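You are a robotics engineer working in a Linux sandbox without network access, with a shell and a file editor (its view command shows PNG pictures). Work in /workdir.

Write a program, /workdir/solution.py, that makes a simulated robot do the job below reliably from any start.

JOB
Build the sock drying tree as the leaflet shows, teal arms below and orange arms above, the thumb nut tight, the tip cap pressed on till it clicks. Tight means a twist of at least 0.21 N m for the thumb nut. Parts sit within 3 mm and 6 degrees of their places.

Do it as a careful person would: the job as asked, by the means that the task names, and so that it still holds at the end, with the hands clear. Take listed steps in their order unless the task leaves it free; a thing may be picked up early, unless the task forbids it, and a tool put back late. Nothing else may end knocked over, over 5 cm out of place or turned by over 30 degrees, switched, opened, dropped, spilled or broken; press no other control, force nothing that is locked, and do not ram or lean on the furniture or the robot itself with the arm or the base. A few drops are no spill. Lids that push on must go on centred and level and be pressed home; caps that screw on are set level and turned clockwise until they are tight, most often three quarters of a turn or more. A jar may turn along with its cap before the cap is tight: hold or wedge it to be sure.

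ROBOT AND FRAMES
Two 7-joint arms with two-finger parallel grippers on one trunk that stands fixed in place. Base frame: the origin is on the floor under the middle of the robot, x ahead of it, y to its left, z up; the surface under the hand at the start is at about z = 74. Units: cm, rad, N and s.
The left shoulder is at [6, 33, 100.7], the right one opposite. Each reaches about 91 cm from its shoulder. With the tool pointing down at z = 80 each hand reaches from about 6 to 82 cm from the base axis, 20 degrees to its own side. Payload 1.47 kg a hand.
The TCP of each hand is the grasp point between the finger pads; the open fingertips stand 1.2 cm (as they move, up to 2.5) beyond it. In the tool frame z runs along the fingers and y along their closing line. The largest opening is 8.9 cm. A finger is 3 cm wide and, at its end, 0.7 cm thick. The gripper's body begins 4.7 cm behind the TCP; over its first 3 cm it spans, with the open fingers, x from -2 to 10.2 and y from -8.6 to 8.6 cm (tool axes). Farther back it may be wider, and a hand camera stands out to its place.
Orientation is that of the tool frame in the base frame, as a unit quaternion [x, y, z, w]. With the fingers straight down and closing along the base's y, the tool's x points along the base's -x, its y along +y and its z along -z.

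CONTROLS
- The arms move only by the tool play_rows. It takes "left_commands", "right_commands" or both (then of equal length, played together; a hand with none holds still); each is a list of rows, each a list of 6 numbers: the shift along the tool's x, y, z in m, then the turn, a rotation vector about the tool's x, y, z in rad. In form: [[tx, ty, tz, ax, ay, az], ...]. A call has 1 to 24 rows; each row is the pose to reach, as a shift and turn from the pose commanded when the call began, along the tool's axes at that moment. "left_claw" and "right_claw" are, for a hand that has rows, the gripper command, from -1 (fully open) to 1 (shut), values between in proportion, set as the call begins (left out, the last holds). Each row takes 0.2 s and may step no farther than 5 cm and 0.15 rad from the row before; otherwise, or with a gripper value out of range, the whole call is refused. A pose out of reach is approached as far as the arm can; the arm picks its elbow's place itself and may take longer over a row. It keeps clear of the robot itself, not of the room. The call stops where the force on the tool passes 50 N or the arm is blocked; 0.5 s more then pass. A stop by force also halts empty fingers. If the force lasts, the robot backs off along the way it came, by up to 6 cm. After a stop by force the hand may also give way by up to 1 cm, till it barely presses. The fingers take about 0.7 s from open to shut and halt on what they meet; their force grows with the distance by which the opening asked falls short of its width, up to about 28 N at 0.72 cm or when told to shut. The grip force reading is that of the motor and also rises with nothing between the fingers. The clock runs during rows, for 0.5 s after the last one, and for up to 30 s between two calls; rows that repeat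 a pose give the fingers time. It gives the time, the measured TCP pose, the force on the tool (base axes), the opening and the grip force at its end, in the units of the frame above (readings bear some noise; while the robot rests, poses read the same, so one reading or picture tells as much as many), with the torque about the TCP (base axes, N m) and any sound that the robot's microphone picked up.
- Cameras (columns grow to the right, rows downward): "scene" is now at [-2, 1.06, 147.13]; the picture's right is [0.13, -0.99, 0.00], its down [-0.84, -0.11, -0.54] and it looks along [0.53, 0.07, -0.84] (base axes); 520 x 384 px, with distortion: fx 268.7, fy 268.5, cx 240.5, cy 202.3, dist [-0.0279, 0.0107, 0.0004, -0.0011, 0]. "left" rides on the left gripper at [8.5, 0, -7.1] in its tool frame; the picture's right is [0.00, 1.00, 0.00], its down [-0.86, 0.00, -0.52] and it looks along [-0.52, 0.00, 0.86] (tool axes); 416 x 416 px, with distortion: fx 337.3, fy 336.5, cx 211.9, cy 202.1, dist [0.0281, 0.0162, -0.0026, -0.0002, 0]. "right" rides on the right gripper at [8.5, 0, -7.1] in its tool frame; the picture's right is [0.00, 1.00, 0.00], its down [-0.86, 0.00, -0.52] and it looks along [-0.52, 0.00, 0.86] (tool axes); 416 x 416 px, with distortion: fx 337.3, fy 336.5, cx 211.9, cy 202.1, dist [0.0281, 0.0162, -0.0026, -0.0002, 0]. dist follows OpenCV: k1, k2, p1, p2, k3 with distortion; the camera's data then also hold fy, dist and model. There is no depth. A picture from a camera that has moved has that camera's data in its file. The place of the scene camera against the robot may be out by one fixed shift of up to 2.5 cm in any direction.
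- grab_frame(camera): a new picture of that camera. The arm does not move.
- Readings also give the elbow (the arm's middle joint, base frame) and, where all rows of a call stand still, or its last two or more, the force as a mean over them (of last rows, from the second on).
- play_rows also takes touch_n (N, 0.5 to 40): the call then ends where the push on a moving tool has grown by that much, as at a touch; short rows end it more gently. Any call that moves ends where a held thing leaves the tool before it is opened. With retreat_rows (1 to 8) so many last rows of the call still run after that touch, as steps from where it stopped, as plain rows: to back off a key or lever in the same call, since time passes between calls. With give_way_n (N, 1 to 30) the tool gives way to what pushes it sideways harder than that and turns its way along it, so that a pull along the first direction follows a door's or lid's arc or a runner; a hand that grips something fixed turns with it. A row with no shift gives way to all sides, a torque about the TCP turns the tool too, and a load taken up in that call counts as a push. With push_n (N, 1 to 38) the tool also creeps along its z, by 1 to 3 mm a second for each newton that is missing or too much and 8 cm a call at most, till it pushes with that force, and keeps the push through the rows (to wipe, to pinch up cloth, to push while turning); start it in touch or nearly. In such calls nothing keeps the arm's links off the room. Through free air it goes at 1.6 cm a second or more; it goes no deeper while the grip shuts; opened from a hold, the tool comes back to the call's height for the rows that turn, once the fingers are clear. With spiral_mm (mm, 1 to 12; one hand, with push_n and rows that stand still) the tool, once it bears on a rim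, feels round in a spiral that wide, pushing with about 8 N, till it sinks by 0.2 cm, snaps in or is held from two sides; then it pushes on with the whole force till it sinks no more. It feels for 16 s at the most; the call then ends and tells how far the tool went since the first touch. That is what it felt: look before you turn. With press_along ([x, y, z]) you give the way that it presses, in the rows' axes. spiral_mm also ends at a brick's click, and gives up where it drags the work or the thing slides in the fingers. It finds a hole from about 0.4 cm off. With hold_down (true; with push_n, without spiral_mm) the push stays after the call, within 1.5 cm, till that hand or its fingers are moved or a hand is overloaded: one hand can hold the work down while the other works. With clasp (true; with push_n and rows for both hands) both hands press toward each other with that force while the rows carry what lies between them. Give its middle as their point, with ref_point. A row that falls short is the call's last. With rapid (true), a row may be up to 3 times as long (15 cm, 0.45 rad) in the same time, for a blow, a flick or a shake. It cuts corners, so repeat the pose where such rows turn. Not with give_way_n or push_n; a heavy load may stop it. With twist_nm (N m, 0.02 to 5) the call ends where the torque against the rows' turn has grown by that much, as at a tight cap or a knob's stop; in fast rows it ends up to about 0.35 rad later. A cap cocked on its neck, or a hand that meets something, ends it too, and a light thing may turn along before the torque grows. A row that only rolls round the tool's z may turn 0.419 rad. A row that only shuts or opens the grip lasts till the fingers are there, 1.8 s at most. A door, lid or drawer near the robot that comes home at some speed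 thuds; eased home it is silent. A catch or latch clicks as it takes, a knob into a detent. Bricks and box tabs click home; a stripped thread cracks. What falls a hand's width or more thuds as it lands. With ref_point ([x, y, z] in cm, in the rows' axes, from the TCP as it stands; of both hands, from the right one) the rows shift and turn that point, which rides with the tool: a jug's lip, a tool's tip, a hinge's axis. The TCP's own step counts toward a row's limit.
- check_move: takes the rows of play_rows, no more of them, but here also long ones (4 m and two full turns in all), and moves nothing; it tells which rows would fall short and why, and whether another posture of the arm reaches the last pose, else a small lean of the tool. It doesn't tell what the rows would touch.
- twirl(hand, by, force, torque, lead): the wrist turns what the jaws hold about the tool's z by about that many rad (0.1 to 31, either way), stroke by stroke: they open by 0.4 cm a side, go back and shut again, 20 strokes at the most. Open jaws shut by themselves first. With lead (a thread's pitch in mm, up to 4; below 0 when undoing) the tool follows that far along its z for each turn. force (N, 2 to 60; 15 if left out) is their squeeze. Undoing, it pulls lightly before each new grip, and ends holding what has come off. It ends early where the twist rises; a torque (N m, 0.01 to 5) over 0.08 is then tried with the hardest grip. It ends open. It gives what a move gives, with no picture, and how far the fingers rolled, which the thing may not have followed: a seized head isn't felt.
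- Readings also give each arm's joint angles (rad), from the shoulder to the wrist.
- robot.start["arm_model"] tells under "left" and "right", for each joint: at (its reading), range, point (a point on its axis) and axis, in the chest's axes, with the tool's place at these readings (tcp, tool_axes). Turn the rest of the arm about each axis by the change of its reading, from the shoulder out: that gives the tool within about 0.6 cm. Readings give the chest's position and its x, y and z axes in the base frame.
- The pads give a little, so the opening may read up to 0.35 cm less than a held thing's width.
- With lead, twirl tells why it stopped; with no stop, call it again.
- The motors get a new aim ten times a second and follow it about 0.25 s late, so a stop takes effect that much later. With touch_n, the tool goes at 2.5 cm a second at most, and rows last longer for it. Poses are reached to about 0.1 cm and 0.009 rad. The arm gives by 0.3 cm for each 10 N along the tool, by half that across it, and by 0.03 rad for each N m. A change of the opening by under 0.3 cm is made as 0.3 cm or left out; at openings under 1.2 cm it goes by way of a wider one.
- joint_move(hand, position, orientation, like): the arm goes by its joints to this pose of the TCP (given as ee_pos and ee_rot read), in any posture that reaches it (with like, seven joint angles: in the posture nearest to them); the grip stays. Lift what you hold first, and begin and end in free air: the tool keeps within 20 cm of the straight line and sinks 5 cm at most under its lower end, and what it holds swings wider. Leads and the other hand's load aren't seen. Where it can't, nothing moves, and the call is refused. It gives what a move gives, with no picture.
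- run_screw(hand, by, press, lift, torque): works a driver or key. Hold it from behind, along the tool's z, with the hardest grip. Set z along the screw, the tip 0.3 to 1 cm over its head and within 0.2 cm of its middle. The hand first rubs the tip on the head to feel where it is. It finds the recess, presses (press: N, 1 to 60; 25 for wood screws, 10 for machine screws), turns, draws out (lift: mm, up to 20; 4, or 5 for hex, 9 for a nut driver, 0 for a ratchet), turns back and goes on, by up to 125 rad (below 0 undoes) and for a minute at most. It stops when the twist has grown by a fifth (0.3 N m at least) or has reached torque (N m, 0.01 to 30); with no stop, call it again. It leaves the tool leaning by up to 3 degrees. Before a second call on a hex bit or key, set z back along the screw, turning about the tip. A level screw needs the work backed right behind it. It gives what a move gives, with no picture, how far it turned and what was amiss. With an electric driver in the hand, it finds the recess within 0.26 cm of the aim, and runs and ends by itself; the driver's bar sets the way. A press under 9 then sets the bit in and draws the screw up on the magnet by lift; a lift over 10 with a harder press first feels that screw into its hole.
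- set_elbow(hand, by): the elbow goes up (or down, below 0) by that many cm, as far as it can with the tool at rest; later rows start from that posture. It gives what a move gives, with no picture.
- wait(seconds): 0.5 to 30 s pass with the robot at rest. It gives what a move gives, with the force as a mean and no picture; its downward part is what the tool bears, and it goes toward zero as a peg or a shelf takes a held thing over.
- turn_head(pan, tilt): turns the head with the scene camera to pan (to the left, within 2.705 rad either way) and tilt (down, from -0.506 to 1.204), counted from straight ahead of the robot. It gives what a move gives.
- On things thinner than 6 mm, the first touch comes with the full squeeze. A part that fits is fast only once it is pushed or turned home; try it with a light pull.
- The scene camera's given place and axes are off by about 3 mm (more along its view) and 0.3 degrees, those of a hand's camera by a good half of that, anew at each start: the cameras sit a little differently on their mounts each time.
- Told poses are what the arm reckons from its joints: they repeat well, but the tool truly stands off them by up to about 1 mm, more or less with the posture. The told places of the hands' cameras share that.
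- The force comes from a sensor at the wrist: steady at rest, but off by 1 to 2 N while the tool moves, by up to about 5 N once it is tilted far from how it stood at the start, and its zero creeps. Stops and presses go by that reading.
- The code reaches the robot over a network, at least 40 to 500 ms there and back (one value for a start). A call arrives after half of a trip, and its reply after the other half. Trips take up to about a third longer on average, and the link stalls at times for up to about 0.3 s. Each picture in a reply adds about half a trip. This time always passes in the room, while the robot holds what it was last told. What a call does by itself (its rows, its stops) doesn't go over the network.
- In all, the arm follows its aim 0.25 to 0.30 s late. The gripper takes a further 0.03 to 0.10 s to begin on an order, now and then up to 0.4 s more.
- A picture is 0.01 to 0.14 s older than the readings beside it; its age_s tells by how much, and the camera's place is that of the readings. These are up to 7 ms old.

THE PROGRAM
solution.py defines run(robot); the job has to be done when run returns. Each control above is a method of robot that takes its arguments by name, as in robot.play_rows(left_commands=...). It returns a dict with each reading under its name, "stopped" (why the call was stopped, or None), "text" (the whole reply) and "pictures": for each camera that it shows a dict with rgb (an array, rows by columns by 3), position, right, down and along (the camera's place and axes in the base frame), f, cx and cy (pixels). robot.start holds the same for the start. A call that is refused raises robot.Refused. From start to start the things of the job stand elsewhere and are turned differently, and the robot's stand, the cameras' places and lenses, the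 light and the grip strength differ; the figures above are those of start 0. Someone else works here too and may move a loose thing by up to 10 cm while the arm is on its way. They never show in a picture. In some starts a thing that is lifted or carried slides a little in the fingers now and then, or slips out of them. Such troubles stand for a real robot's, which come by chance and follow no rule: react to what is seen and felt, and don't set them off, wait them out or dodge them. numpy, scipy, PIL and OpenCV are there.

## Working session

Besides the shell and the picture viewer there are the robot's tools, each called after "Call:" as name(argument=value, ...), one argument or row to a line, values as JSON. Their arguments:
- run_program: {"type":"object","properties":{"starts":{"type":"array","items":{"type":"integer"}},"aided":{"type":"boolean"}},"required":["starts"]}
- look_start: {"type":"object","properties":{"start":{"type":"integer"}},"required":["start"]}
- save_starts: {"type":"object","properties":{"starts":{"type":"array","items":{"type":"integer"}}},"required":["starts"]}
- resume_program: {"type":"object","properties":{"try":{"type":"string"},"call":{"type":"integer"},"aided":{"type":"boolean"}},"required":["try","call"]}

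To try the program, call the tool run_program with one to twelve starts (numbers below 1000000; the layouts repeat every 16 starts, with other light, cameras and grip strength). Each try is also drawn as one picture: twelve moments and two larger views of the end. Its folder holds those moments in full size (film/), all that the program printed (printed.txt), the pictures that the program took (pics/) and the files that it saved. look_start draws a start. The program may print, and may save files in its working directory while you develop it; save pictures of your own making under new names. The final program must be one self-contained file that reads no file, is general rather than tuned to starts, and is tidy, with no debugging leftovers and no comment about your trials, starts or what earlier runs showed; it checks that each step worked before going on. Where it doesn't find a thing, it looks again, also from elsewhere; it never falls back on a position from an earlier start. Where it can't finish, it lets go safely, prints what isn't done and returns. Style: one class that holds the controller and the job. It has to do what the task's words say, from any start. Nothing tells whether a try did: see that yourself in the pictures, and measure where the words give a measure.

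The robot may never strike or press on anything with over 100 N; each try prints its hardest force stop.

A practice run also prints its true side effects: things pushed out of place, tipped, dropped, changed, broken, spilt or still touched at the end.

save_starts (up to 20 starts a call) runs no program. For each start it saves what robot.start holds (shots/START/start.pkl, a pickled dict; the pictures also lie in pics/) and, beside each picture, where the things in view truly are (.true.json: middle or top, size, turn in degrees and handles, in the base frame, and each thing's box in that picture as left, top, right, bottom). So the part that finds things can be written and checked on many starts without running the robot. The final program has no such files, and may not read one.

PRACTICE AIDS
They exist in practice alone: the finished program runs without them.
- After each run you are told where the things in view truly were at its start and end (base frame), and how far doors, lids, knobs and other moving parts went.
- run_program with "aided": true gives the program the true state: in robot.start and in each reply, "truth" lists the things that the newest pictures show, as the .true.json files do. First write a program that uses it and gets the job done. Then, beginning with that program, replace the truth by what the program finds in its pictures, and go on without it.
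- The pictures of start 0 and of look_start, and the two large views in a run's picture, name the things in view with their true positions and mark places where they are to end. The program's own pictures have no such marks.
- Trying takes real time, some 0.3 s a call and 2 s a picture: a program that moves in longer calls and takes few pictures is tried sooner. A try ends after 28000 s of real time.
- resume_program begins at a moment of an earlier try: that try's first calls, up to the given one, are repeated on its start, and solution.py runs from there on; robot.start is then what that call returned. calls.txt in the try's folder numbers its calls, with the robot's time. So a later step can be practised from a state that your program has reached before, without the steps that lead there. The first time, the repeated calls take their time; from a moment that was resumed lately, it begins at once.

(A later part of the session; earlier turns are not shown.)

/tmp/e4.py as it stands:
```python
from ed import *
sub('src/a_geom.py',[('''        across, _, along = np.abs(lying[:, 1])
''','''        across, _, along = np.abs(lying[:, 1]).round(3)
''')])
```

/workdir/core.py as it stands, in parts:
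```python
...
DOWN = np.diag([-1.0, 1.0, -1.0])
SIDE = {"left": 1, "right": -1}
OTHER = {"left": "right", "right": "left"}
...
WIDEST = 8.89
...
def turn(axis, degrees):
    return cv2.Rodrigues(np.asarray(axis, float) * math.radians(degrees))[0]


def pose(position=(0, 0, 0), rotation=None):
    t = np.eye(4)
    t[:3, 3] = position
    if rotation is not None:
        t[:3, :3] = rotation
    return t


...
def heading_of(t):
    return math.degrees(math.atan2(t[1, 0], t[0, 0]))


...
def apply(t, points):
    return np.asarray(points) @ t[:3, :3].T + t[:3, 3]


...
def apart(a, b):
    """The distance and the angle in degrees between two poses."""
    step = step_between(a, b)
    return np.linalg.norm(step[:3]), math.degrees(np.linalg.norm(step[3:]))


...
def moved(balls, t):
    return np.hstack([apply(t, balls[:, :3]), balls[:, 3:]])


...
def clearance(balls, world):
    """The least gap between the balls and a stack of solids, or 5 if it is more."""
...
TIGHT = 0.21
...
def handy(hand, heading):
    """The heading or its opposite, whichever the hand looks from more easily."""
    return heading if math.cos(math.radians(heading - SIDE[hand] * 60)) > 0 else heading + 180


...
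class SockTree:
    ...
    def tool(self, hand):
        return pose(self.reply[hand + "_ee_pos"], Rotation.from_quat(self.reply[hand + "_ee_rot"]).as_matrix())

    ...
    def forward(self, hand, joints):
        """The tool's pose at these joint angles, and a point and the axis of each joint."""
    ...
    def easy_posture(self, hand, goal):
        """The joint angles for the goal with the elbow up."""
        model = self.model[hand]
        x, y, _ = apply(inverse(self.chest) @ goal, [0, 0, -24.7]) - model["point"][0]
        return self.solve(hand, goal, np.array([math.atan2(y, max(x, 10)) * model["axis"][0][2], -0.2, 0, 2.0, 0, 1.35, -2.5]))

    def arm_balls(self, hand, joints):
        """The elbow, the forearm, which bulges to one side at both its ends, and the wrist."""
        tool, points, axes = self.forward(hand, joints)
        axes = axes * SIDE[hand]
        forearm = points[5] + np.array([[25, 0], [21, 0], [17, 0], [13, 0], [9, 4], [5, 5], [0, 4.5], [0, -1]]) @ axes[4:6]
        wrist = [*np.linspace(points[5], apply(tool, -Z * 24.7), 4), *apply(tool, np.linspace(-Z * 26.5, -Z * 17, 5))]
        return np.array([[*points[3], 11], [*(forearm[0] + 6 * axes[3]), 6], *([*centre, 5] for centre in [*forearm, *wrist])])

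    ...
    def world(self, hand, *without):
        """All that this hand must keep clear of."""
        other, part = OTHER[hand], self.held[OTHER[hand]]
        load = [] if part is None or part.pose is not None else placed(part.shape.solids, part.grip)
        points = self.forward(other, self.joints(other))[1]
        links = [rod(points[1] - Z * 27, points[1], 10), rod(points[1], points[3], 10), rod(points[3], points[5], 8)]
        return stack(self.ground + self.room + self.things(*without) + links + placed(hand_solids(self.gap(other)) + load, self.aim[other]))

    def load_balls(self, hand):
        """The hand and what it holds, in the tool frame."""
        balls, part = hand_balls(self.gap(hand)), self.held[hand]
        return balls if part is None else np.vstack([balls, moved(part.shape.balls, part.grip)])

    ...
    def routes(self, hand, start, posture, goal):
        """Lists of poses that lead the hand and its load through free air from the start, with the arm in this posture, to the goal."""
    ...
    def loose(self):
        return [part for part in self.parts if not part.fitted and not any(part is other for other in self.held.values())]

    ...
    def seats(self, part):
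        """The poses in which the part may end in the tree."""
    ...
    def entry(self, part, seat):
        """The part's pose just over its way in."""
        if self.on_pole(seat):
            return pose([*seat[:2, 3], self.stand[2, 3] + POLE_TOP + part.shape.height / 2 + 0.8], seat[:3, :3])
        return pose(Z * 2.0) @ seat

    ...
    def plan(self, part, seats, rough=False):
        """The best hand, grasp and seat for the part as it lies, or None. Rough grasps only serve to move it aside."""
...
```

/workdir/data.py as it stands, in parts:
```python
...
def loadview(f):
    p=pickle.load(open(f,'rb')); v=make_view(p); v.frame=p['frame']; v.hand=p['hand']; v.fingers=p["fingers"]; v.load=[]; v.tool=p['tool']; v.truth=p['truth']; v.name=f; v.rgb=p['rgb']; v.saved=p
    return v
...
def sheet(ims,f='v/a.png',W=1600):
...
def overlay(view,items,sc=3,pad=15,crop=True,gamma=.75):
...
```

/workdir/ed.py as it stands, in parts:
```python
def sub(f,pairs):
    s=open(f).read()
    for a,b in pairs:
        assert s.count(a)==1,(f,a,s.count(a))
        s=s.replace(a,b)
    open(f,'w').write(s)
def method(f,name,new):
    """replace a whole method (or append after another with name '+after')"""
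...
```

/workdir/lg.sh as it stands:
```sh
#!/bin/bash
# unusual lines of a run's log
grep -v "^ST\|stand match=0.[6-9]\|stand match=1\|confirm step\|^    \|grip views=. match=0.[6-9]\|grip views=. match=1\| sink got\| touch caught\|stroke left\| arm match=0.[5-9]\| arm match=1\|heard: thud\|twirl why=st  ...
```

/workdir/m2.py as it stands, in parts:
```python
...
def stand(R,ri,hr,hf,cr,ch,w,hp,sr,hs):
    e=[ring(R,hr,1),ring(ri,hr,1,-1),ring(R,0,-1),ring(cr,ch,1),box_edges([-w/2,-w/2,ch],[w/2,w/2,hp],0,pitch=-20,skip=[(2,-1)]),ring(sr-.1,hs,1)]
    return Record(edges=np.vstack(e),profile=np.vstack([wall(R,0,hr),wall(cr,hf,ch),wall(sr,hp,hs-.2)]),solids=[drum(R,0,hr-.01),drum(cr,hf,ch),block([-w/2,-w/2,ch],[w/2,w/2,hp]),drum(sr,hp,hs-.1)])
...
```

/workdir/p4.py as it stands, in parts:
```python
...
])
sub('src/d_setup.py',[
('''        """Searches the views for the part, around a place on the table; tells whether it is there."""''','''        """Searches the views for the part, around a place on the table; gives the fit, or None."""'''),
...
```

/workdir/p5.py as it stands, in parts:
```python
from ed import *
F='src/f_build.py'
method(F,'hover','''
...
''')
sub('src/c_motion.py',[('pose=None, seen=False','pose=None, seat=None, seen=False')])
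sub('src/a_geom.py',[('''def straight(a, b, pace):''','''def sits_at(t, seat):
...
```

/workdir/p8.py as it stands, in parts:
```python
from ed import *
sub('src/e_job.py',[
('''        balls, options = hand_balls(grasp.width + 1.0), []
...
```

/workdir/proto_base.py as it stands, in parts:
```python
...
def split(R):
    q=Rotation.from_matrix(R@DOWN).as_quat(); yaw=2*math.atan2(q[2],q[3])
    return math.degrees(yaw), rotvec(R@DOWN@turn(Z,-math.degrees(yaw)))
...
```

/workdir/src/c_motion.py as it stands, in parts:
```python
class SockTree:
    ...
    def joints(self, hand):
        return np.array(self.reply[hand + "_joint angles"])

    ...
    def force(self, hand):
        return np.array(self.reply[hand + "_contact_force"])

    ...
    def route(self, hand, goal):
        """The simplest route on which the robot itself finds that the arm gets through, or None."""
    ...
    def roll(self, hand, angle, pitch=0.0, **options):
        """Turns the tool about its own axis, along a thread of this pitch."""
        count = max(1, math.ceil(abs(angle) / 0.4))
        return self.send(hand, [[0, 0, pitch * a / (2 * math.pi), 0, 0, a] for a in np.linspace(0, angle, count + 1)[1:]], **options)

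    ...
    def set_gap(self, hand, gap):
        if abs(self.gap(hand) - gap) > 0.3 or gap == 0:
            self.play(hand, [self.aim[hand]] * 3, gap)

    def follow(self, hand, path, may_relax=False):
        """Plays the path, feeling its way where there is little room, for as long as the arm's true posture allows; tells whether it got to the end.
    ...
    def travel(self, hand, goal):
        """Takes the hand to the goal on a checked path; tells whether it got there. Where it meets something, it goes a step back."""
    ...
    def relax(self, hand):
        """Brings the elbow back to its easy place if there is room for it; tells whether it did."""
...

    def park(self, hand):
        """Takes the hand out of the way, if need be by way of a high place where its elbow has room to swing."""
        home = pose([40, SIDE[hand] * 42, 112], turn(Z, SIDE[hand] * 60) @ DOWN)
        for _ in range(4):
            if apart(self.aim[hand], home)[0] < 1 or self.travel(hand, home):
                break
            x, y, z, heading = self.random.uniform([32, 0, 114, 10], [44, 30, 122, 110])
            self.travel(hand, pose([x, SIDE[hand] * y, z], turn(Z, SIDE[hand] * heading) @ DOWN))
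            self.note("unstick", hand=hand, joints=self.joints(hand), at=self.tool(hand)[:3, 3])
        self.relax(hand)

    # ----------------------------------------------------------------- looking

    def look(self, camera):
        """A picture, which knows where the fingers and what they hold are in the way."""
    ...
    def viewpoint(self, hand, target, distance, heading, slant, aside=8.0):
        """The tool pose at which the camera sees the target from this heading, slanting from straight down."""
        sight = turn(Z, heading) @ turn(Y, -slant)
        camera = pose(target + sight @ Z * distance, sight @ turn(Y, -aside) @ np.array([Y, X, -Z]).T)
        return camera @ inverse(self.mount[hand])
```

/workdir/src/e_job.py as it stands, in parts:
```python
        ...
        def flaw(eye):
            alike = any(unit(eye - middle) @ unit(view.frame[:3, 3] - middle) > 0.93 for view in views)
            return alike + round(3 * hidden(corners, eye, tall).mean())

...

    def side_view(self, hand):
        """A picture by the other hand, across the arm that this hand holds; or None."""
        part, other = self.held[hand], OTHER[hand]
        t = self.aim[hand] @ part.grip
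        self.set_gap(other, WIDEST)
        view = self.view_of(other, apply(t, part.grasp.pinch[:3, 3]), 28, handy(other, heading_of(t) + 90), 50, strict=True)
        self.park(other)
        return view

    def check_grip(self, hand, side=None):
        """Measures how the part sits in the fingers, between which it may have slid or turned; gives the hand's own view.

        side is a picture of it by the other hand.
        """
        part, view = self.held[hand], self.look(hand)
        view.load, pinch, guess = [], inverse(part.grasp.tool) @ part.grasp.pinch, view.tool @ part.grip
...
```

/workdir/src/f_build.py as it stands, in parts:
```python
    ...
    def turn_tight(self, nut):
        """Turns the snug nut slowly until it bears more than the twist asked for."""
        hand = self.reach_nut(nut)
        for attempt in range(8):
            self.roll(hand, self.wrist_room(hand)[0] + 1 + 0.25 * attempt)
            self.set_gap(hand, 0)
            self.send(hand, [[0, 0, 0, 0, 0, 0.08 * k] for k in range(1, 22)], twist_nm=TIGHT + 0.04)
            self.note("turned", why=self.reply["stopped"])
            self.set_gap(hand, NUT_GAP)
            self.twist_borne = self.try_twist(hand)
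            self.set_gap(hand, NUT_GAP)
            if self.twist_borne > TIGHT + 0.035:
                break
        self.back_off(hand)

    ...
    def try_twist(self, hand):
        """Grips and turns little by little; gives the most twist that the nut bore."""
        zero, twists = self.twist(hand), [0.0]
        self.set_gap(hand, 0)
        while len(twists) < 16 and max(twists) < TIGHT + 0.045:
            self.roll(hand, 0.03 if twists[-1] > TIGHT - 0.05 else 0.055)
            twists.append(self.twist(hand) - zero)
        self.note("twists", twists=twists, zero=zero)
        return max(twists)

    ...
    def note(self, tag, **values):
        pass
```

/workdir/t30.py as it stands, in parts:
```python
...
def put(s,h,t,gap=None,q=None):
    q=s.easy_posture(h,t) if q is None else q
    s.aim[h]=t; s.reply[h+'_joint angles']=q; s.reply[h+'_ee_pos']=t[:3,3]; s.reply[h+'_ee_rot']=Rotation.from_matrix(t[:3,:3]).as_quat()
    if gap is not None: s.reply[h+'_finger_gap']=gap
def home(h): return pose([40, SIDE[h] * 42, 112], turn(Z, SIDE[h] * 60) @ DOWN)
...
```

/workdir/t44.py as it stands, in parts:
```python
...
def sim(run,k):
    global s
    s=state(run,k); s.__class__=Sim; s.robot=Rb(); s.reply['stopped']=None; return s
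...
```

View /workdir/runs/049_start198/film.png

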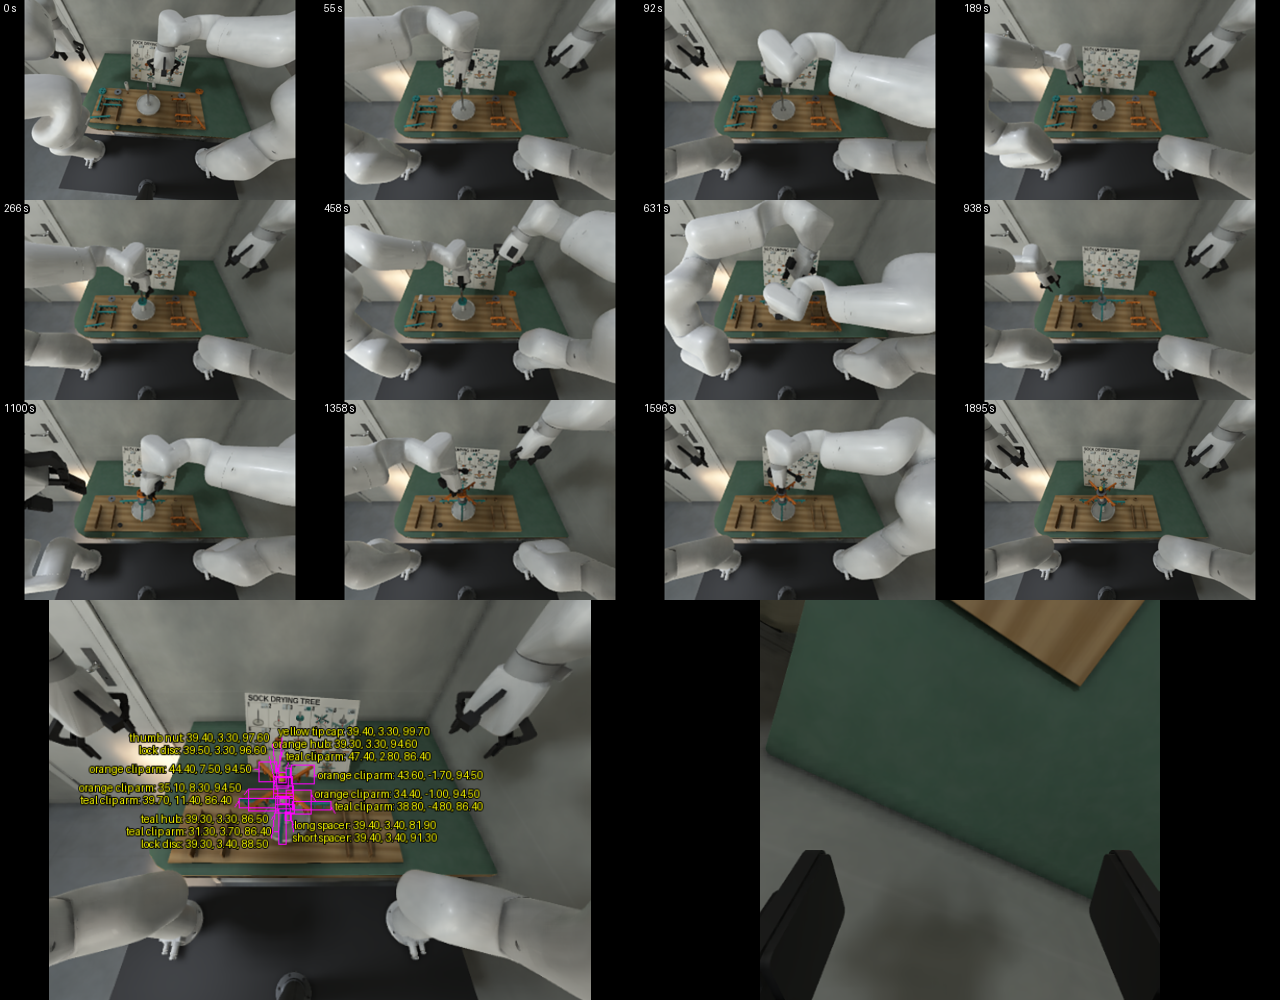

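```bash
cd /workdir && cat e7.py; ls -d runs/034* runs/035* runs/030* ; grep -l "twist" runs/03[045]*/printed.txt | head; ./lg.sh 049_start205 150 | grep -v "^==\|truth" | sed -n '1,60p'
```

```text
import traceback,sys,io
class Dev2(Dev):
    def st(s,tag,hand):
        T=s.robot.grab_frame(camera='scene').get('truth') or []; S=s.stand[:3,3]; cur={}
        for t in T:
            c=np.array(t['centre'])-S*[1,1,0]; n=t['name']
            if abs(c[0])<10 and abs(c[1])<10 and c[2]>80:
                if 'orange clip' in n: cur['o'+str(int(round(np.degrees(np.arctan2(c[1],c[0]))/45))%8)]=f"{(t['yaw']+22.5)%45-22.5:.0f}/{t['tilt']}"
                elif 'hub' in n: cur[n[0]+'H']=f"{(t['yaw']+45)%90-45:.0f}/{min(t['tilt'],180-t['tilt'])}"
                elif 'foot' in n or 'long' in n: cur[n[:4]]=f"{t['yaw']:.0f}"
                elif 'nut' in n or 'disc' in n and c[2]>95: cur[n[:2]]=f"{t['yaw']:.0f}/{t['tilt']}@{c[2]:.1f}"
        print('ST',tag,f'tw={s.twist(hand):.2f}',s.force(hand),' '.join(f'{k}:{v}' for k,v in sorted(cur.items())))
    def strokes(s,hand,seat,limit):
        width=3.0
        for k in range(14):
            s.roll(hand, s.wrist_room(hand)[0]); s.set_gap(hand, 0); q=s.joints(hand)[6]
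            left = max(0, s.aim[hand][2, 3] - (seat[2, 3] + fingertip(width) - 0.35))
            s.roll(hand, s.wrist_room(hand)[1], min(THREAD_PITCH, left), twist_nm=limit)
            snug = s.reply["stopped"] and left < 0.3
            s.st(f'stroke {abs(s.joints(hand)[6]-q):.2f} left {left:.2f}',hand)
            s.set_gap(hand, width + 1.2)
            if snug: break
    def slow(s,hand,step,goal):
        s.roll(hand, s.wrist_room(hand)[0]+1); zero=s.twist(hand); s.set_gap(hand,0); s.st('gripped',hand)
        for k in range(40):
            s.roll(hand,step); s.st(f'slow {step*(k+1):.2f}',hand)
            if s.twist(hand)-zero>goal: break
        s.set_gap(hand,4.2); s.st('open',hand)
    def loosen(s,hand):
        for k in range(2):
            s.roll(hand, s.wrist_room(hand)[1]-1)
            if k==0:
                s.reply=s.robot.twirl(hand=hand,by=-1.0,force=40,torque=0.6,lead=-1.25); s.aim[hand]=s.tool(hand)
            s.set_gap(hand,0); s.roll(hand,max(-3.5,s.wrist_room(hand)[0]),THREAD_PITCH); s.set_gap(hand,4.2)
        s.st('loose',hand)
    def redo(s,hand,seat,up,lead):
        s.back_off(hand); z=seat[2,3]
        s.straighten([p for p in s.parts if p.name=='orange arm'],lead); s.park(OTHER[hand]); s.st('straight',hand)
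        s.set_gap(hand,4.2); s.trim(hand, s.hover(hand, np.array([*s.stand[:2,3],z]) + Z * (up + fingertip(3.0) - 0.35)))
    def screw_down(s,hand,seat):
        width=3.0; s.set_gap(hand, width + 1.2); s.st('placed',hand)
        s.trim(hand, s.hover(hand, seat[:3, 3] + Z * (THREAD_LENGTH + fingertip(width) - 0.35)))
        print('A slow'); s.strokes(hand,seat,0.1); s.slow(hand,0.1,0.26)
        print('B twirl'); s.loosen(hand); s.redo(hand,seat,0.15,1.3); s.strokes(hand,seat,0.1)
        s.roll(hand, s.wrist_room(hand)[0] + 1.5)
        s.reply = s.robot.twirl(hand=hand, by=0.9, force=20, torque=0.26, lead=1.25); s.aim[hand]=s.tool(hand); print(s.reply['text'][-330:]); s.st('twirled',hand)
        s.try_twist(hand); s.set_gap(hand,4.2); s.st('tried',hand)
        print('C snug nip fast'); s.loosen(hand); s.redo(hand,seat,0.15,1.3); s.strokes(hand,seat,0.1)
        s.redo(hand,seat,0,0.5)
        s.roll(hand, s.wrist_room(hand)[0]+1); s.set_gap(hand,0); q=s.joints(hand)[6]
        s.send(hand,[[0,0,0,0,0,0.08*k] for k in range(1,22)],twist_nm=0.25); s.st(f'own {abs(s.joints(hand)[6]-q):.2f} {bool(s.reply["stopped"])}',hand)
        s.set_gap(hand,4.2); s.st('open',hand); s.twist_borne=s.try_twist(hand); s.set_gap(hand,4.2); s.st('tried',hand)
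        s.back_off(hand)
def run(robot):
    log=open('log.txt','w',buffering=1); out=sys.stdout; sys.stdout=log
    s=Dev2(Counter(robot)); err=''
    try: s.build()
    except Exception: err=traceback.format_exc(); print(err)
    try:
        s.follow_stand('left' if s.aim['left'][1,3]<40 else 'right'); tree(s)
    except Exception: print(traceback.format_exc())
    sys.stdout=out; s.finish(); print(err[-300:],f'real {time.time()-T0:.0f} cpu {time.process_time():.0f} twist {s.twist_borne:.2f}')
runs/030_start34
runs/030_start37
runs/030_start38
runs/034_start67
runs/035_start74
   slow travel True 10 [ 39.69  -5.59 105.59]
 426/70 pick name=long spacer hand=left at=[57.5 4.54 75.36] grasp=[-0 -1.63 0.94] tilt=60 cost=3.59
 452/71 stand match=0.00 count=0 shift=[0 0 0]
 492/73 pick name=teal hub hand=left at=[51.13 33.02 75.65] grasp=[0 0 1.52] tilt=0 cost=1.13
 552/86 pick name=short spacer hand=right at=[57.29 -4.11 75.35] grasp=[0 1.88 0] tilt=90 cost=4.96
 596/87 put down name=short spacer at=[47.7 -39.88 76.43]
 677/104 pick name=thumb nut hand=right at=[39.52 -19.3 75.87] grasp=[0 0 2.07] tilt=0 cost=3.29
 720/105 put down name=thumb nut at=[35.75 18.04 75.73]
 813/127 pick name=tip cap hand=right at=[44.58 -22.7 76.22] grasp=[0 0 1.7] tilt=0 cost=1.90
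 848/129 put down name=tip cap at=[43.66 -31.95 76.11]
 867/137 come near at=[37.86 18.25 91.67]
   slow travel True 8 [37.86 18.25 91.67]
 887/139 pick name=teal arm hand=left at=[40.75 18.23 78.86] grasp=[5.5 0 1.29] tilt=0 cost=1.91
 952/147 pick name=teal arm hand=right at=[31.73 18.28 78.88] grasp=[5.5 0 1.29] tilt=0 cost=3.20
   slow travel False 3 [ 30.03   5.19 107.32]
   slow travel False 3 [ 32.95   3.83 104.62]
 1018/160 come near at=[25.17 7.46 111.82]
   slow travel True 6 [ 25.17   7.46 111.82]
 1067/168 pick name=teal arm hand=right at=[27.25 18.28 78.92] grasp=[5.5 0 1.29] tilt=0 cost=3.35
 1145/174 pick name=teal arm hand=left at=[37.91 27.99 78.58] grasp=[5.94 -0 1.17] tilt=30 cost=2.94
   slow travel False 7 [ 25.07 -21.18 111.93]
   slow travel False 8 [ 50.41 -14.4  107.43]
 1223/195 out of reach at=[47.2 -14.4 112] rows=23 text=short: row 18, 19, 20, 21, 22, 23 (row 18: the arm would meet the other arm; short by 2.6 cm a
   slow travel False 4 [ 47.2  -14.4  104.73]
 1232/200 come near at=[49.4 -18.94 107.43]
   slow travel True 4 [ 49.4  -18.94 107.43]
 1246/200 unstick hand=right joints=[0.19 0.25 -0.04 1.41 0.27 1.86 0.62] at=[49.43 -18.96 107.45]
 1246/200 unstick hand=right joints=[0.19 0.25 -0.04 1.41 0.27 1.86 0.62] at=[49.43 -18.96 107.45]
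 1246/200 unstick hand=right joints=[0.19 0.25 -0.04 1.41 0.27 1.86 0.62] at=[49.43 -18.96 107.45]
 1246/200 unstick hand=right joints=[0.19 0.25 -0.04 1.41 0.27 1.86 0.62] at=[49.43 -18.96 107.45]
   slow travel False 7 [47.58 24.03 83.35]
   slow travel False 5 [ 40.  42. 112.]
   slow travel False 7 [ 41.1    6.75 114.1 ]
 1268/220 unstick hand=left joints=[0.85 1.05 0.68 0.66 -0.76 2.04 -0.37] at=[39.66 -14.79 92.51]
   slow travel False 5 [ 40.  42. 112.]
   slow travel False 7 [ 43.52  17.91 120.33]
 1285/232 unstick hand=left joints=[0.85 1.05 0.68 0.66 -0.76 2.04 -0.37] at=[39.66 -14.79 92.51]
   slow travel False 5 [ 40.  42. 112.]
   slow travel False 7 [ 43.81  22.7  119.06]
 1297/244 unstick hand=left joints=[0.85 1.05 0.68 0.66 -0.76 2.04 -0.37] at=[39.66 -14.79 92.51]
   slow travel False 5 [ 40.  42. 112.]
   slow travel False 7 [ 39.22   9.15 117.97]
 1310/255 unstick hand=left joints=[0.85 1.05 0.68 0.66 -0.76 2.04 -0.37] at=[39.66 -14.79 92.51]
   slow travel False 5 [47.75 25.98 83.35]
   slow travel False 7 [41.56 28.12 83.35]
   slow travel False 7 [39.56 28.12 83.35]
   PLAY failed left 367 short [ 39.7  -15.91  91.29] gap 2.21
 1362/275 put down name=teal arm at=[39.61 -14.94 88.56]
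   slow travel False 5 [ 40.  42. 112.]
   slow travel False 8 [ 38.19  23.75 119.6 ]
 1376/288 unstick hand=left joints=[0.96 1.18 0.61 0.4 -0.78 2.1 -0.45] at=[39.7 -15.91 91.29]
   slow travel False 5 [ 40.  42. 112.]
   slow travel False 7 [ 38.1   29.44 116.97]
 1390/300 unstick hand=left joints=[0.96 1.18 0.61 0.4 -0.78 2.1 -0.45] at=[39.7 -15.91 91.29]
   slow travel False 5 [ 40.  42. 112.]
   slow travel False 7 [ 38.58  10.33 115.4 ]
 1405/312 unstick hand=left joints=[0.96 1.18 0.61 0.4 -0.78 2.1 -0.45] at=[39.7 -15.91 91.29]
   slow travel False 5 [ 40.  42. 112.]
   slow travel False 8 [ 35.8    7.12 114.76]
 1422/325 unstick hand=left joints=[0.96 1.18 0.61 0.4 -0.78 2.1 -0.45] at=[39.7 -15.91 91.29]
```

```bash
cd /workdir && for r in runs/049_* runs/046_* runs/043_*; do echo -n "${r:5} u=$(grep -c unstick $r/log.txt) cn=$(grep -c 'come near' $r/log.txt) F=$(grep -c 'travel False' $r/log.txt); "; done; echo; ./lg.sh 049_start205 150 | grep -v "^==\|truth\|slow travel False" | uniq -f1 | sed -n '25,75p'; python3 - <<'E'
import sys; sys.path.insert(0,'/workdir')
from data import *
fs=sorted(glob.glob('runs/049_start205/*.pkl'))[62:74]
ims=[]
for f in fs:
    v=loadview(f); im=overlay(v,[],sc=.8,crop=False); cv2.putText(im,f.split('/')[-1][:5],(2,25),0,.8,(0,255,255),2); ims.append(im)
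sheet(ims,W=2000)
E
```

```text
049_start101 u=0 cn=0 F=0; 049_start103 u=0 cn=2 F=5; 049_start196 u=0 cn=3 F=3; 049_start198 u=0 cn=2 F=3; 049_start200 u=0 cn=1 F=3; 049_start201 u=0 cn=0 F=0; 049_start202 u=0 cn=0 F=1; 049_start204 u=0 cn=2 F=9; 049_start205 u=48 cn=6 F=295; 049_start206 u=0 cn=0 F=1; 049_start207 u=0 cn=0 F=0; 049_start87 u=0 cn=0 F=3; 046_start17 u=0 cn=0 F=6; 046_start26 u=0 cn=0 F=1; 046_start81 u=0 cn=1 F=10; 046_start83 u=2 cn=1 F=5; 046_start86 u=0 cn=0 F=1; 046_start87 u=0 cn=0 F=2; 046_start88 u=0 cn=1 F=6; 046_start89 u=0 cn=0 F=1; 046_start90 u=0 cn=1 F=6; 046_start91 u=0 cn=0 F=0; 046_start92 u=0 cn=2 F=5; 046_start96 u=0 cn=0 F=3; 043_start81 u=0 cn=1 F=7; 043_start84 u=0 cn=2 F=2; 043_start85 u=0 cn=0 F=0; 043_start86 u=0 cn=0 F=0; 043_start87 u=0 cn=0 F=0; 043_start90 u=0 cn=7 F=6; 043_start93 u=0 cn=2 F=4; 043_start94 u=0 cn=1 F=2; 043_start95 u=0 cn=0 F=0; 043_start97 u=0 cn=0 F=6; 043_start98 u=0 cn=0 F=1; 043_start99 u=0 cn=0 F=2; 
 1362/275 put down name=teal arm at=[39.61 -14.94 88.56]
 1376/288 unstick hand=left joints=[0.96 1.18 0.61 0.4 -0.78 2.1 -0.45] at=[39.7 -15.91 91.29]
 1438/325 out of reach at=[44.77 -11.83 106.09] rows=10 text=short: row 7, 8, 9, 10 (row 7: the arm would meet the other arm; short by 0.6 cm and 0.07
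 1438/325 out of reach at=[44.77 -11.83 106.09] rows=12 text=short: row 9, 10, 11, 12 (row 9: the arm would meet the other arm; short by 0.6 cm and 0.
 1438/325 out of reach at=[44.77 -11.83 106.09] rows=12 text=short: row 7, 8, 9, 10, 11, 12 (row 7: the arm would meet the other arm; short by 0.6 cm 
 1438/325 out of reach at=[44.77 -11.83 106.09] rows=14 text=short: row 9, 10, 11, 12, 13, 14 (row 9: the arm would meet the other arm; short by 0.6 c
 1439/325 out of reach at=[44.77 -11.83 106.09] rows=12 text=short: row 9, 10, 11, 12 (row 9: the arm would meet the other arm; short by 0.6 cm and 0.
 1439/325 out of reach at=[44.77 -11.83 106.09] rows=12 text=short: row 7, 8, 9, 10, 11, 12 (row 7: the arm would meet the other arm; short by 0.6 cm 
 1439/325 unstick hand=right joints=[0.19 0.25 -0.04 1.41 0.27 1.86 0.62] at=[49.45 -18.96 107.46]
 1592/452 unstick hand=left joints=[0.98 1.2 0.6 0.38 -0.78 2.11 -0.46] at=[39.61 -15.89 91.19]
 1651/489 unstick hand=right joints=[0.19 0.25 -0.04 1.41 0.27 1.86 0.62] at=[49.44 -18.97 107.46]
 1861/668 unsure name=teal arm views=0 score=[]
 1874/680 unstick hand=left joints=[0.98 1.2 0.6 0.38 -0.78 2.11 -0.46] at=[39.61 -15.89 91.19]
 1944/716 out of reach at=[45 -12.25 106.09] rows=9 text=short: row 6, 7, 8, 9 (row 6: the arm would meet the other arm; short by 0.4 cm and 0.052 rad
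 1944/716 out of reach at=[45 -12.25 106.09] rows=11 text=short: row 8, 9, 10, 11 (row 8: the arm would meet the other arm; short by 0.4 cm and 0.052 
 1944/716 out of reach at=[45 -12.25 106.09] rows=11 text=short: row 6, 7, 8, 9, 10, 11 (row 6: the arm would meet the other arm; short by 0.4 cm and 
 1945/716 out of reach at=[45 -12.25 106.09] rows=13 text=short: row 8, 9, 10, 11, 12, 13 (row 8: the arm would meet the other arm; short by 0.4 cm an
 1945/716 out of reach at=[45 -12.25 106.09] rows=11 text=short: row 8, 9, 10, 11 (row 8: the arm would meet the other arm; short by 0.4 cm and 0.052 
 1945/716 out of reach at=[45 -12.25 106.09] rows=11 text=short: row 6, 7, 8, 9, 10, 11 (row 6: the arm would meet the other arm; short by 0.4 cm and 
 1945/717 unstick hand=right joints=[0.19 0.25 -0.04 1.41 0.27 1.86 0.62] at=[49.44 -18.97 107.46]
 2065/820 unstick hand=left joints=[0.98 1.2 0.6 0.38 -0.78 2.11 -0.46] at=[39.61 -15.89 91.19]
 2136/859 unstick hand=right joints=[0.35 0.05 0.33 1.38 -0.02 1.71 -1.73] at=[43.24 -4.05 117.27]
 2138/859 unstick hand=right joints=[0.35 0.06 0.33 1.38 -0.02 1.71 -1.73] at=[43.25 -3.96 117.26]
 2139/859 unstick hand=right joints=[0.35 0.06 0.33 1.38 -0.02 1.71 -1.73] at=[43.25 -3.97 117.27]
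 2140/859 unstick hand=right joints=[0.35 0.06 0.33 1.38 -0.02 1.71 -1.73] at=[43.25 -3.96 117.27]
 2267/971 unsure name=teal arm views=0 score=[]
 2283/971 unstick hand=right joints=[0.35 0.06 0.33 1.38 -0.02 1.71 -1.73] at=[43.25 -3.97 117.27]
 2284/971 unstick hand=right joints=[0.35 0.06 0.33 1.38 -0.02 1.71 -1.73] at=[43.25 -3.96 117.27]
 3684/2298 unstick hand=left joints=[0.98 1.2 0.6 0.38 -0.78 2.11 -0.46] at=[39.61 -15.89 91.18]
 3757/2345 out of reach at=[52.42 -21.17 112] rows=6 text=short: row 1, 2, 3, 4, 5, 6 (row 1: the arm would meet the other arm; short by 2.9 cm and 0.
 3757/2345 out of reach at=[52.42 -21.17 112] rows=8 text=short: row 3, 4, 5, 6, 7, 8 (row 3: the arm would meet the other arm; short by 2.9 cm and 0.
 3757/2345 out of reach at=[52.42 -21.17 112] rows=8 text=short: row 1, 2, 3, 4, 5, 6, 7, 8 (row 1: the arm would meet the other arm; short by 2.9 cm 
 3758/2345 out of reach at=[52.42 -21.17 112] rows=10 text=short: row 3, 4, 5, 6, 7, 8, 9, 10 (row 3: the arm would meet the other arm; short by 2.9 c
 3758/2345 out of reach at=[52.42 -21.17 112] rows=8 text=short: row 3, 4, 5, 6, 7, 8 (row 3: the arm would meet the other arm; short by 2.9 cm and 0.
 3758/2345 out of reach at=[52.42 -21.17 112] rows=8 text=short: row 1, 2, 3, 4, 5, 6, 7, 8 (row 1: the arm would meet the other arm; short by 2.9 cm 
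 3759/2345 out of reach at=[52.42 -21.17 112] rows=6 text=short: row 1, 2, 3, 4, 5, 6 (row 1: the arm would meet the other arm; short by 2.9 cm and 0.
 3759/2345 out of reach at=[52.42 -21.17 112] rows=8 text=short: row 3, 4, 5, 6, 7, 8 (row 3: the arm would meet the other arm; short by 2.9 cm and 0.
 3759/2345 out of reach at=[52.42 -21.17 112] rows=8 text=short: row 1, 2, 3, 4, 5, 6, 7, 8 (row 1: the arm would meet the other arm; short by 2.9 cm 
 3760/2345 out of reach at=[52.42 -21.17 112] rows=10 text=short: row 3, 4, 5, 6, 7, 8, 9, 10 (row 3: the arm would meet the other arm; short by 2.9 c
 3760/2345 out of reach at=[52.42 -21.17 112] rows=8 text=short: row 3, 4, 5, 6, 7, 8 (row 3: the arm would meet the other arm; short by 2.9 cm and 0.
 3760/2345 out of reach at=[52.42 -21.17 112] rows=8 text=short: row 1, 2, 3, 4, 5, 6, 7, 8 (row 1: the arm would meet the other arm; short by 2.9 cm 
 3760/2345 out of reach at=[52.42 -21.17 112] rows=10 text=short: row 1, 2, 3, 4, 5, 6, 7, 8, 9, 10 (row 1: the arm would meet the other arm; short by
 3760/2345 out of reach at=[52.42 -21.17 112] rows=12 text=short: row 3, 4, 5, 6, 7, 8, 9, 10, 11, 12 (row 3: the arm would meet the other arm; short 
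 3761/2345 out of reach at=[52.42 -21.17 112] rows=12 text=short: row 1, 2, 3, 4, 5, 6, 7, 8, 9, 10, 11, 12 (row 1: the arm would meet the other arm; 
 3761/2345 out of reach at=[52.42 -21.17 112] rows=14 text=short: row 3, 4, 5, 6, 7, 8, 9, 10, 11, 12, 13, 14 (row 3: the arm would meet the other arm
 3761/2345 out of reach at=[52.42 -21.17 112] rows=12 text=short: row 3, 4, 5, 6, 7, 8, 9, 10, 11, 12 (row 3: the arm would meet the other arm; short 
 3761/2345 out of reach at=[52.42 -21.17 112] rows=12 text=short: row 1, 2, 3, 4, 5, 6, 7, 8, 9, 10, 11, 12 (row 1: the arm would meet the other arm; 
 3762/2345 out of reach at=[52.42 -21.17 112] rows=8 text=short: row 1, 2, 3, 4, 5, 6, 7, 8 (row 1: the arm would meet the other arm; short by 2.1 cm 
 3762/2345 out of reach at=[52.42 -21.17 112] rows=10 text=short: row 3, 4, 5, 6, 7, 8, 9, 10 (row 3: the arm would meet the other arm; short by 2.1 c
 3762/2345 out of reach at=[52.42 -21.17 112] rows=10 text=short: row 1, 2, 3, 4, 5, 6, 7, 8, 9, 10 (row 1: the arm would meet the other arm; short by
 3762/2345 out of reach at=[52.42 -21.17 112] rows=12 text=short: row 3, 4, 5, 6, 7, 8, 9, 10, 11, 12 (row 3: the arm would meet the other arm; short 
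```

View /workdir/runs/049_start205/film.png

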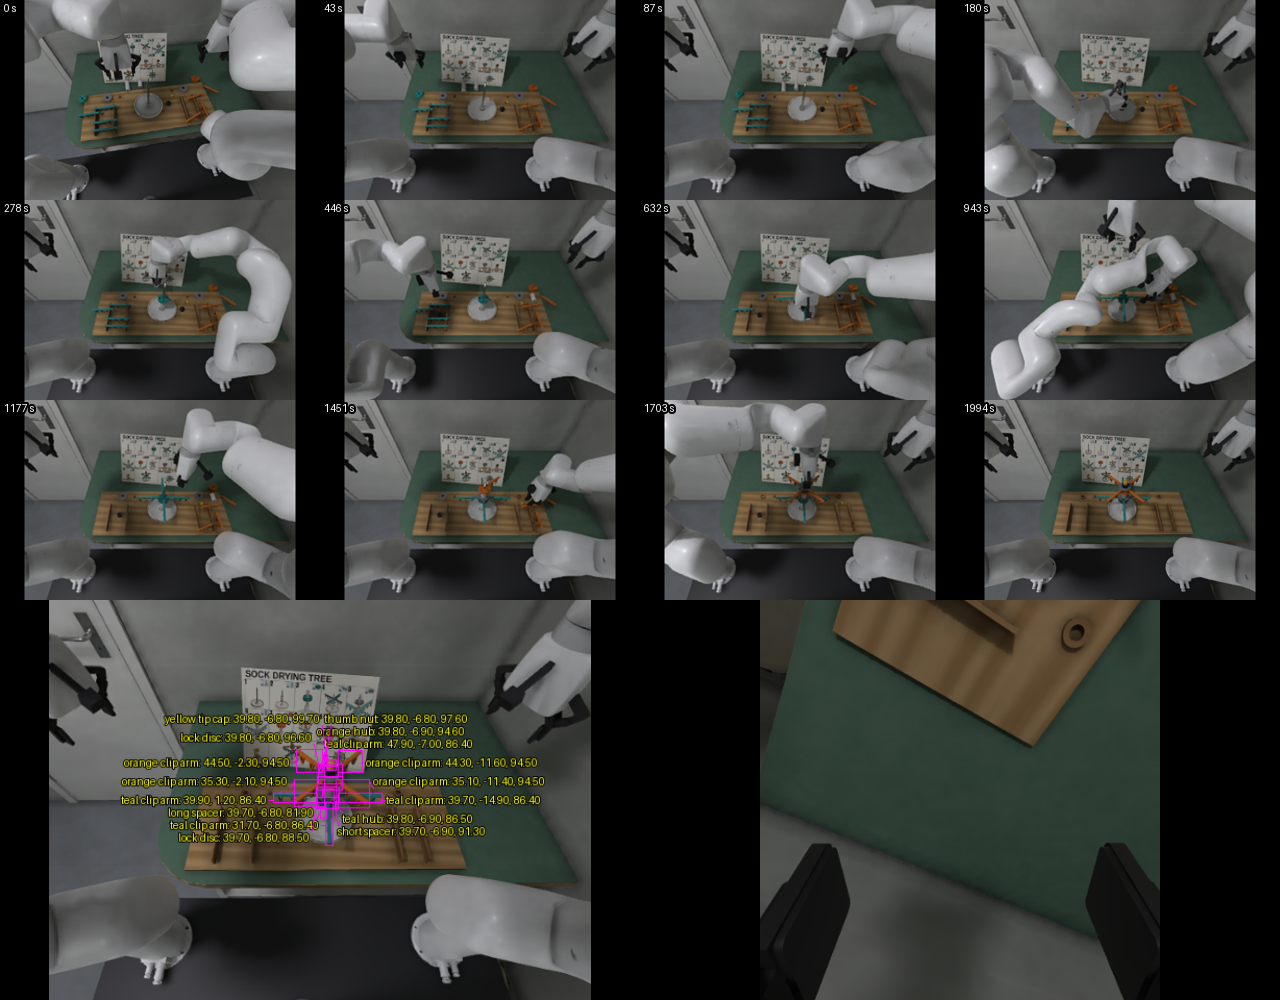

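```bash
cd /workdir && cat > t79.py <<'E'
from t44 import *
s=sim('049_start205',5)
part=[p for p in s.loose() if p.name=='teal arm'][0]
for h in SIDE: put(s,h,home(h),WIDEST)
pl=s.plan(part,s.seats(part)); print(pl.hand,pl.cost,pl.grasp.tool[:3,2:].T, s.easy_posture(pl.hand,s.entry(part,pl.seat)@pl.grasp.tool))
q=np.array([0.85,1.05,0.68,0.66,-0.76,2.04,-0.37]); put(s,'left',s.forward('left',q)[0],1.0,q)
print(s.forward('left',q)[1][[1,3,5]])
W=s.world('right'); 
for x,y,z in ((40,42,112),(40,48,112),(34,50,112),(36,55,112)):
    t=pose([x,-y,z],home('right')[:3,:3]); qq=s.easy_posture('right',t); print((x,y,z),clearance(moved(s.load_balls('right'),t),W),qq is not None and clearance(s.arm_balls('right',qq),W))
q=np.array([0.19,0.25,-0.04,1.41,0.27,1.86,0.62]); put(s,'right',s.forward('right',q)[0],WIDEST,q)
for x,y,z in ((40,42,112),(40,48,112),(34,50,112),(36,55,112)):
    t=pose([x,-y,z],home('right')[:3,:3]); t0=time.time(); print(any(s.routes('right',s.aim['right'],q,t)),time.time()-t0)
E
python3 -u t79.py
```

```text
left 2.9565223999678776 [[-0.5   0.   -0.87]
 [ 5.94 -0.    1.17]] [ 1.08  0.96 -0.04  0.77 -0.23  1.86 -0.53]
[[  6.    33.   100.69]
 [ 21.63  10.2  111.73]
 [ 36.61 -21.02 117.52]]
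(40, 42, 112) -1.884740700606545 5.0
(40, 48, 112) 2.322939513584934 5.0
(34, 50, 112) 5.0 5.0
(36, 55, 112) 5.0 5.0
False 0.0013527870178222656
False 2.276301383972168
False 2.08998966217041
True 1.6753764152526855
```

```bash
cd /workdir && cat > /tmp/e.py <<'E'
from ed import *
method('src/d_setup.py','view_of','''
    def viewpoints(self, hand, target, distance, heading, slant, strict):
        """Tool poses for seeing the target from about this heading or its opposite or, unless strict, from any other."""
        swings = [0, 25, -25, 180, 155, -155, 50, -50, 130, -130] + ([] if strict else [90, -90])
        return [self.viewpoint(hand, target, distance * nearer, heading + swing, slant) for swing in swings for nearer in (1, 0.85, 1.25)]

    def view_of(self, hand, target, distance, heading, slant, strict=False, flaw=lambda eye: 0):
        """A picture of the target, or None. The camera's places with the least flaw are tried first."""
        tools = self.viewpoints(hand, target, distance, heading, slant, strict)
        for tool in sorted(tools, key=lambda tool: flaw((tool @ self.mount[hand])[:3, 3])):
            if self.travel(hand, tool):
                return self.look(hand)
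        return None
''')
method('src/e_job.py','side_view','''
    def side_view(self, hand):
        """A picture by the other hand, across the arm that this hand holds; or None. The other hand goes back the way it came."""
        part, other, view = self.held[hand], OTHER[hand], None
        t = self.aim[hand] @ part.grip
        self.set_gap(other, WIDEST)
        self.park(other)
        tools = self.viewpoints(other, apply(t, part.grasp.pinch[:3, 3]), 28, handy(other, heading_of(t) + 90), 50, strict=True)
        start, path = self.aim[other], next(filter(None, (self.route(other, tool) for tool in tools)), None)
        if path is not None and self.follow(other, path):
            view = self.look(other)
            self.follow(other, [*path[::-1], start])
        self.park(other)
        return view
''')
method('src/c_motion.py','park','''
    def park(self, hand):
        """Takes the hand out of the way, farther out if the other arm is near, and if need be by way of a high place where its elbow has room to swing."""
        world, load = self.world(hand), self.load_balls(hand)
        homes = [pose([x, SIDE[hand] * y, 112], turn(Z, SIDE[hand] * 60) @ DOWN) for x, y in ((40, 42), (37, 49), (36, 55))]
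        homes.sort(key=lambda home: -min(3, clearance(moved(load, home), world)))
        for attempt in range(4):
            if any(apart(self.aim[hand], home)[0] < 1 or self.travel(hand, home) for home in homes[:attempt + 1]):
                break
            x, y, z, heading = self.random.uniform([32, 0, 114, 10], [44, 30, 122, 110])
            self.travel(hand, pose([x, SIDE[hand] * y, z], turn(Z, SIDE[hand] * heading) @ DOWN))
            self.note("unstick", hand=hand, joints=self.joints(hand), at=self.tool(hand)[:3, 3])
        self.relax(hand)
''')
sub('src/f_build.py',[("twist_nm=TIGHT + 0.04)","twist_nm=TIGHT)"),
("self.roll(hand, 0.03 if twists[-1] > TIGHT - 0.05 else 0.055)","self.roll(hand, 0.025 if twists[-1] > TIGHT - 0.09 else 0.04)"),
('self.note("turned", why=self.reply["stopped"])','self.note("turned", force=self.force(hand), why=self.reply["stopped"])'),
('self.note("twists", twists=twists, zero=zero)','self.note("twists", twists=twists, zero=zero, force=self.force(hand))')])
E
PYTHONPATH=. python3 /tmp/e.py; python3 mk.py e4.py
cat > t80.py <<'E'
from t44 import *
# clearance of the first home in all layouts, other hand at home
for run in sorted(glob.glob('runs/04[69]_*')):
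    s=sim(run[5:],13)
    for h in SIDE: put(s,h,home(h),WIDEST)
    print(run[5:],s.stand[:2,3],[round(clearance(moved(s.load_balls(h),home(h)),s.world(h)),1) for h in SIDE],end='; ')
E
python3 t80.py | sed 's/np.float64//g'
```

```text
046_start17 [39.91  8.29] [(5.0), (5.0)]; 046_start26 [39.58  3.27] [(5.0), (5.0)]; 046_start81 [39.86  8.24] [(5.0), (5.0)]; 046_start83 [44.81  8.25] [(5.0), (5.0)]; 046_start86 [39.79  3.33] [(5.0), (5.0)]; 046_start87 [44.79  8.23] [(5.0), (5.0)]; 046_start88 [39.74  3.12] [(5.0), (5.0)]; 046_start89 [49.78  3.17] [(5.0), (5.0)]; 046_start90 [39.84  3.16] [(5.0), (5.0)]; 046_start91 [49.74  8.26] [(5.0), (5.0)]; 046_start92 [44.83  8.21] [(5.0), (5.0)]; 046_start96 [44.85  3.24] [(5.0), (5.0)]; 049_start101 [49.89 -1.83] [(5.0), (5.0)]; 049_start103 [44.68  8.3 ] [(5.0), (5.0)]; 049_start196 [49.7  -1.77] [(5.0), (5.0)]; 049_start198 [39.83  3.26] [(5.0), (5.0)]; 049_start200 [39.81  3.23] [(5.0), (5.0)]; 049_start201 [49.76  3.22] [(5.0), (5.0)]; 049_start202 [39.85  3.23] [(5.0), (5.0)]; 049_start204 [44.86  8.19] [(5.0), (5.0)]; 049_start205 [39.73 -6.84] [(5.0), (5.0)]; 049_start206 [44.8   8.15] [(5.0), (5.0)]; 049_start207 [39.79 -1.7 ] [(5.0), (5.0)]; 049_start87 [44.78  8.25] [(5.0), (5.0)]; 
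```

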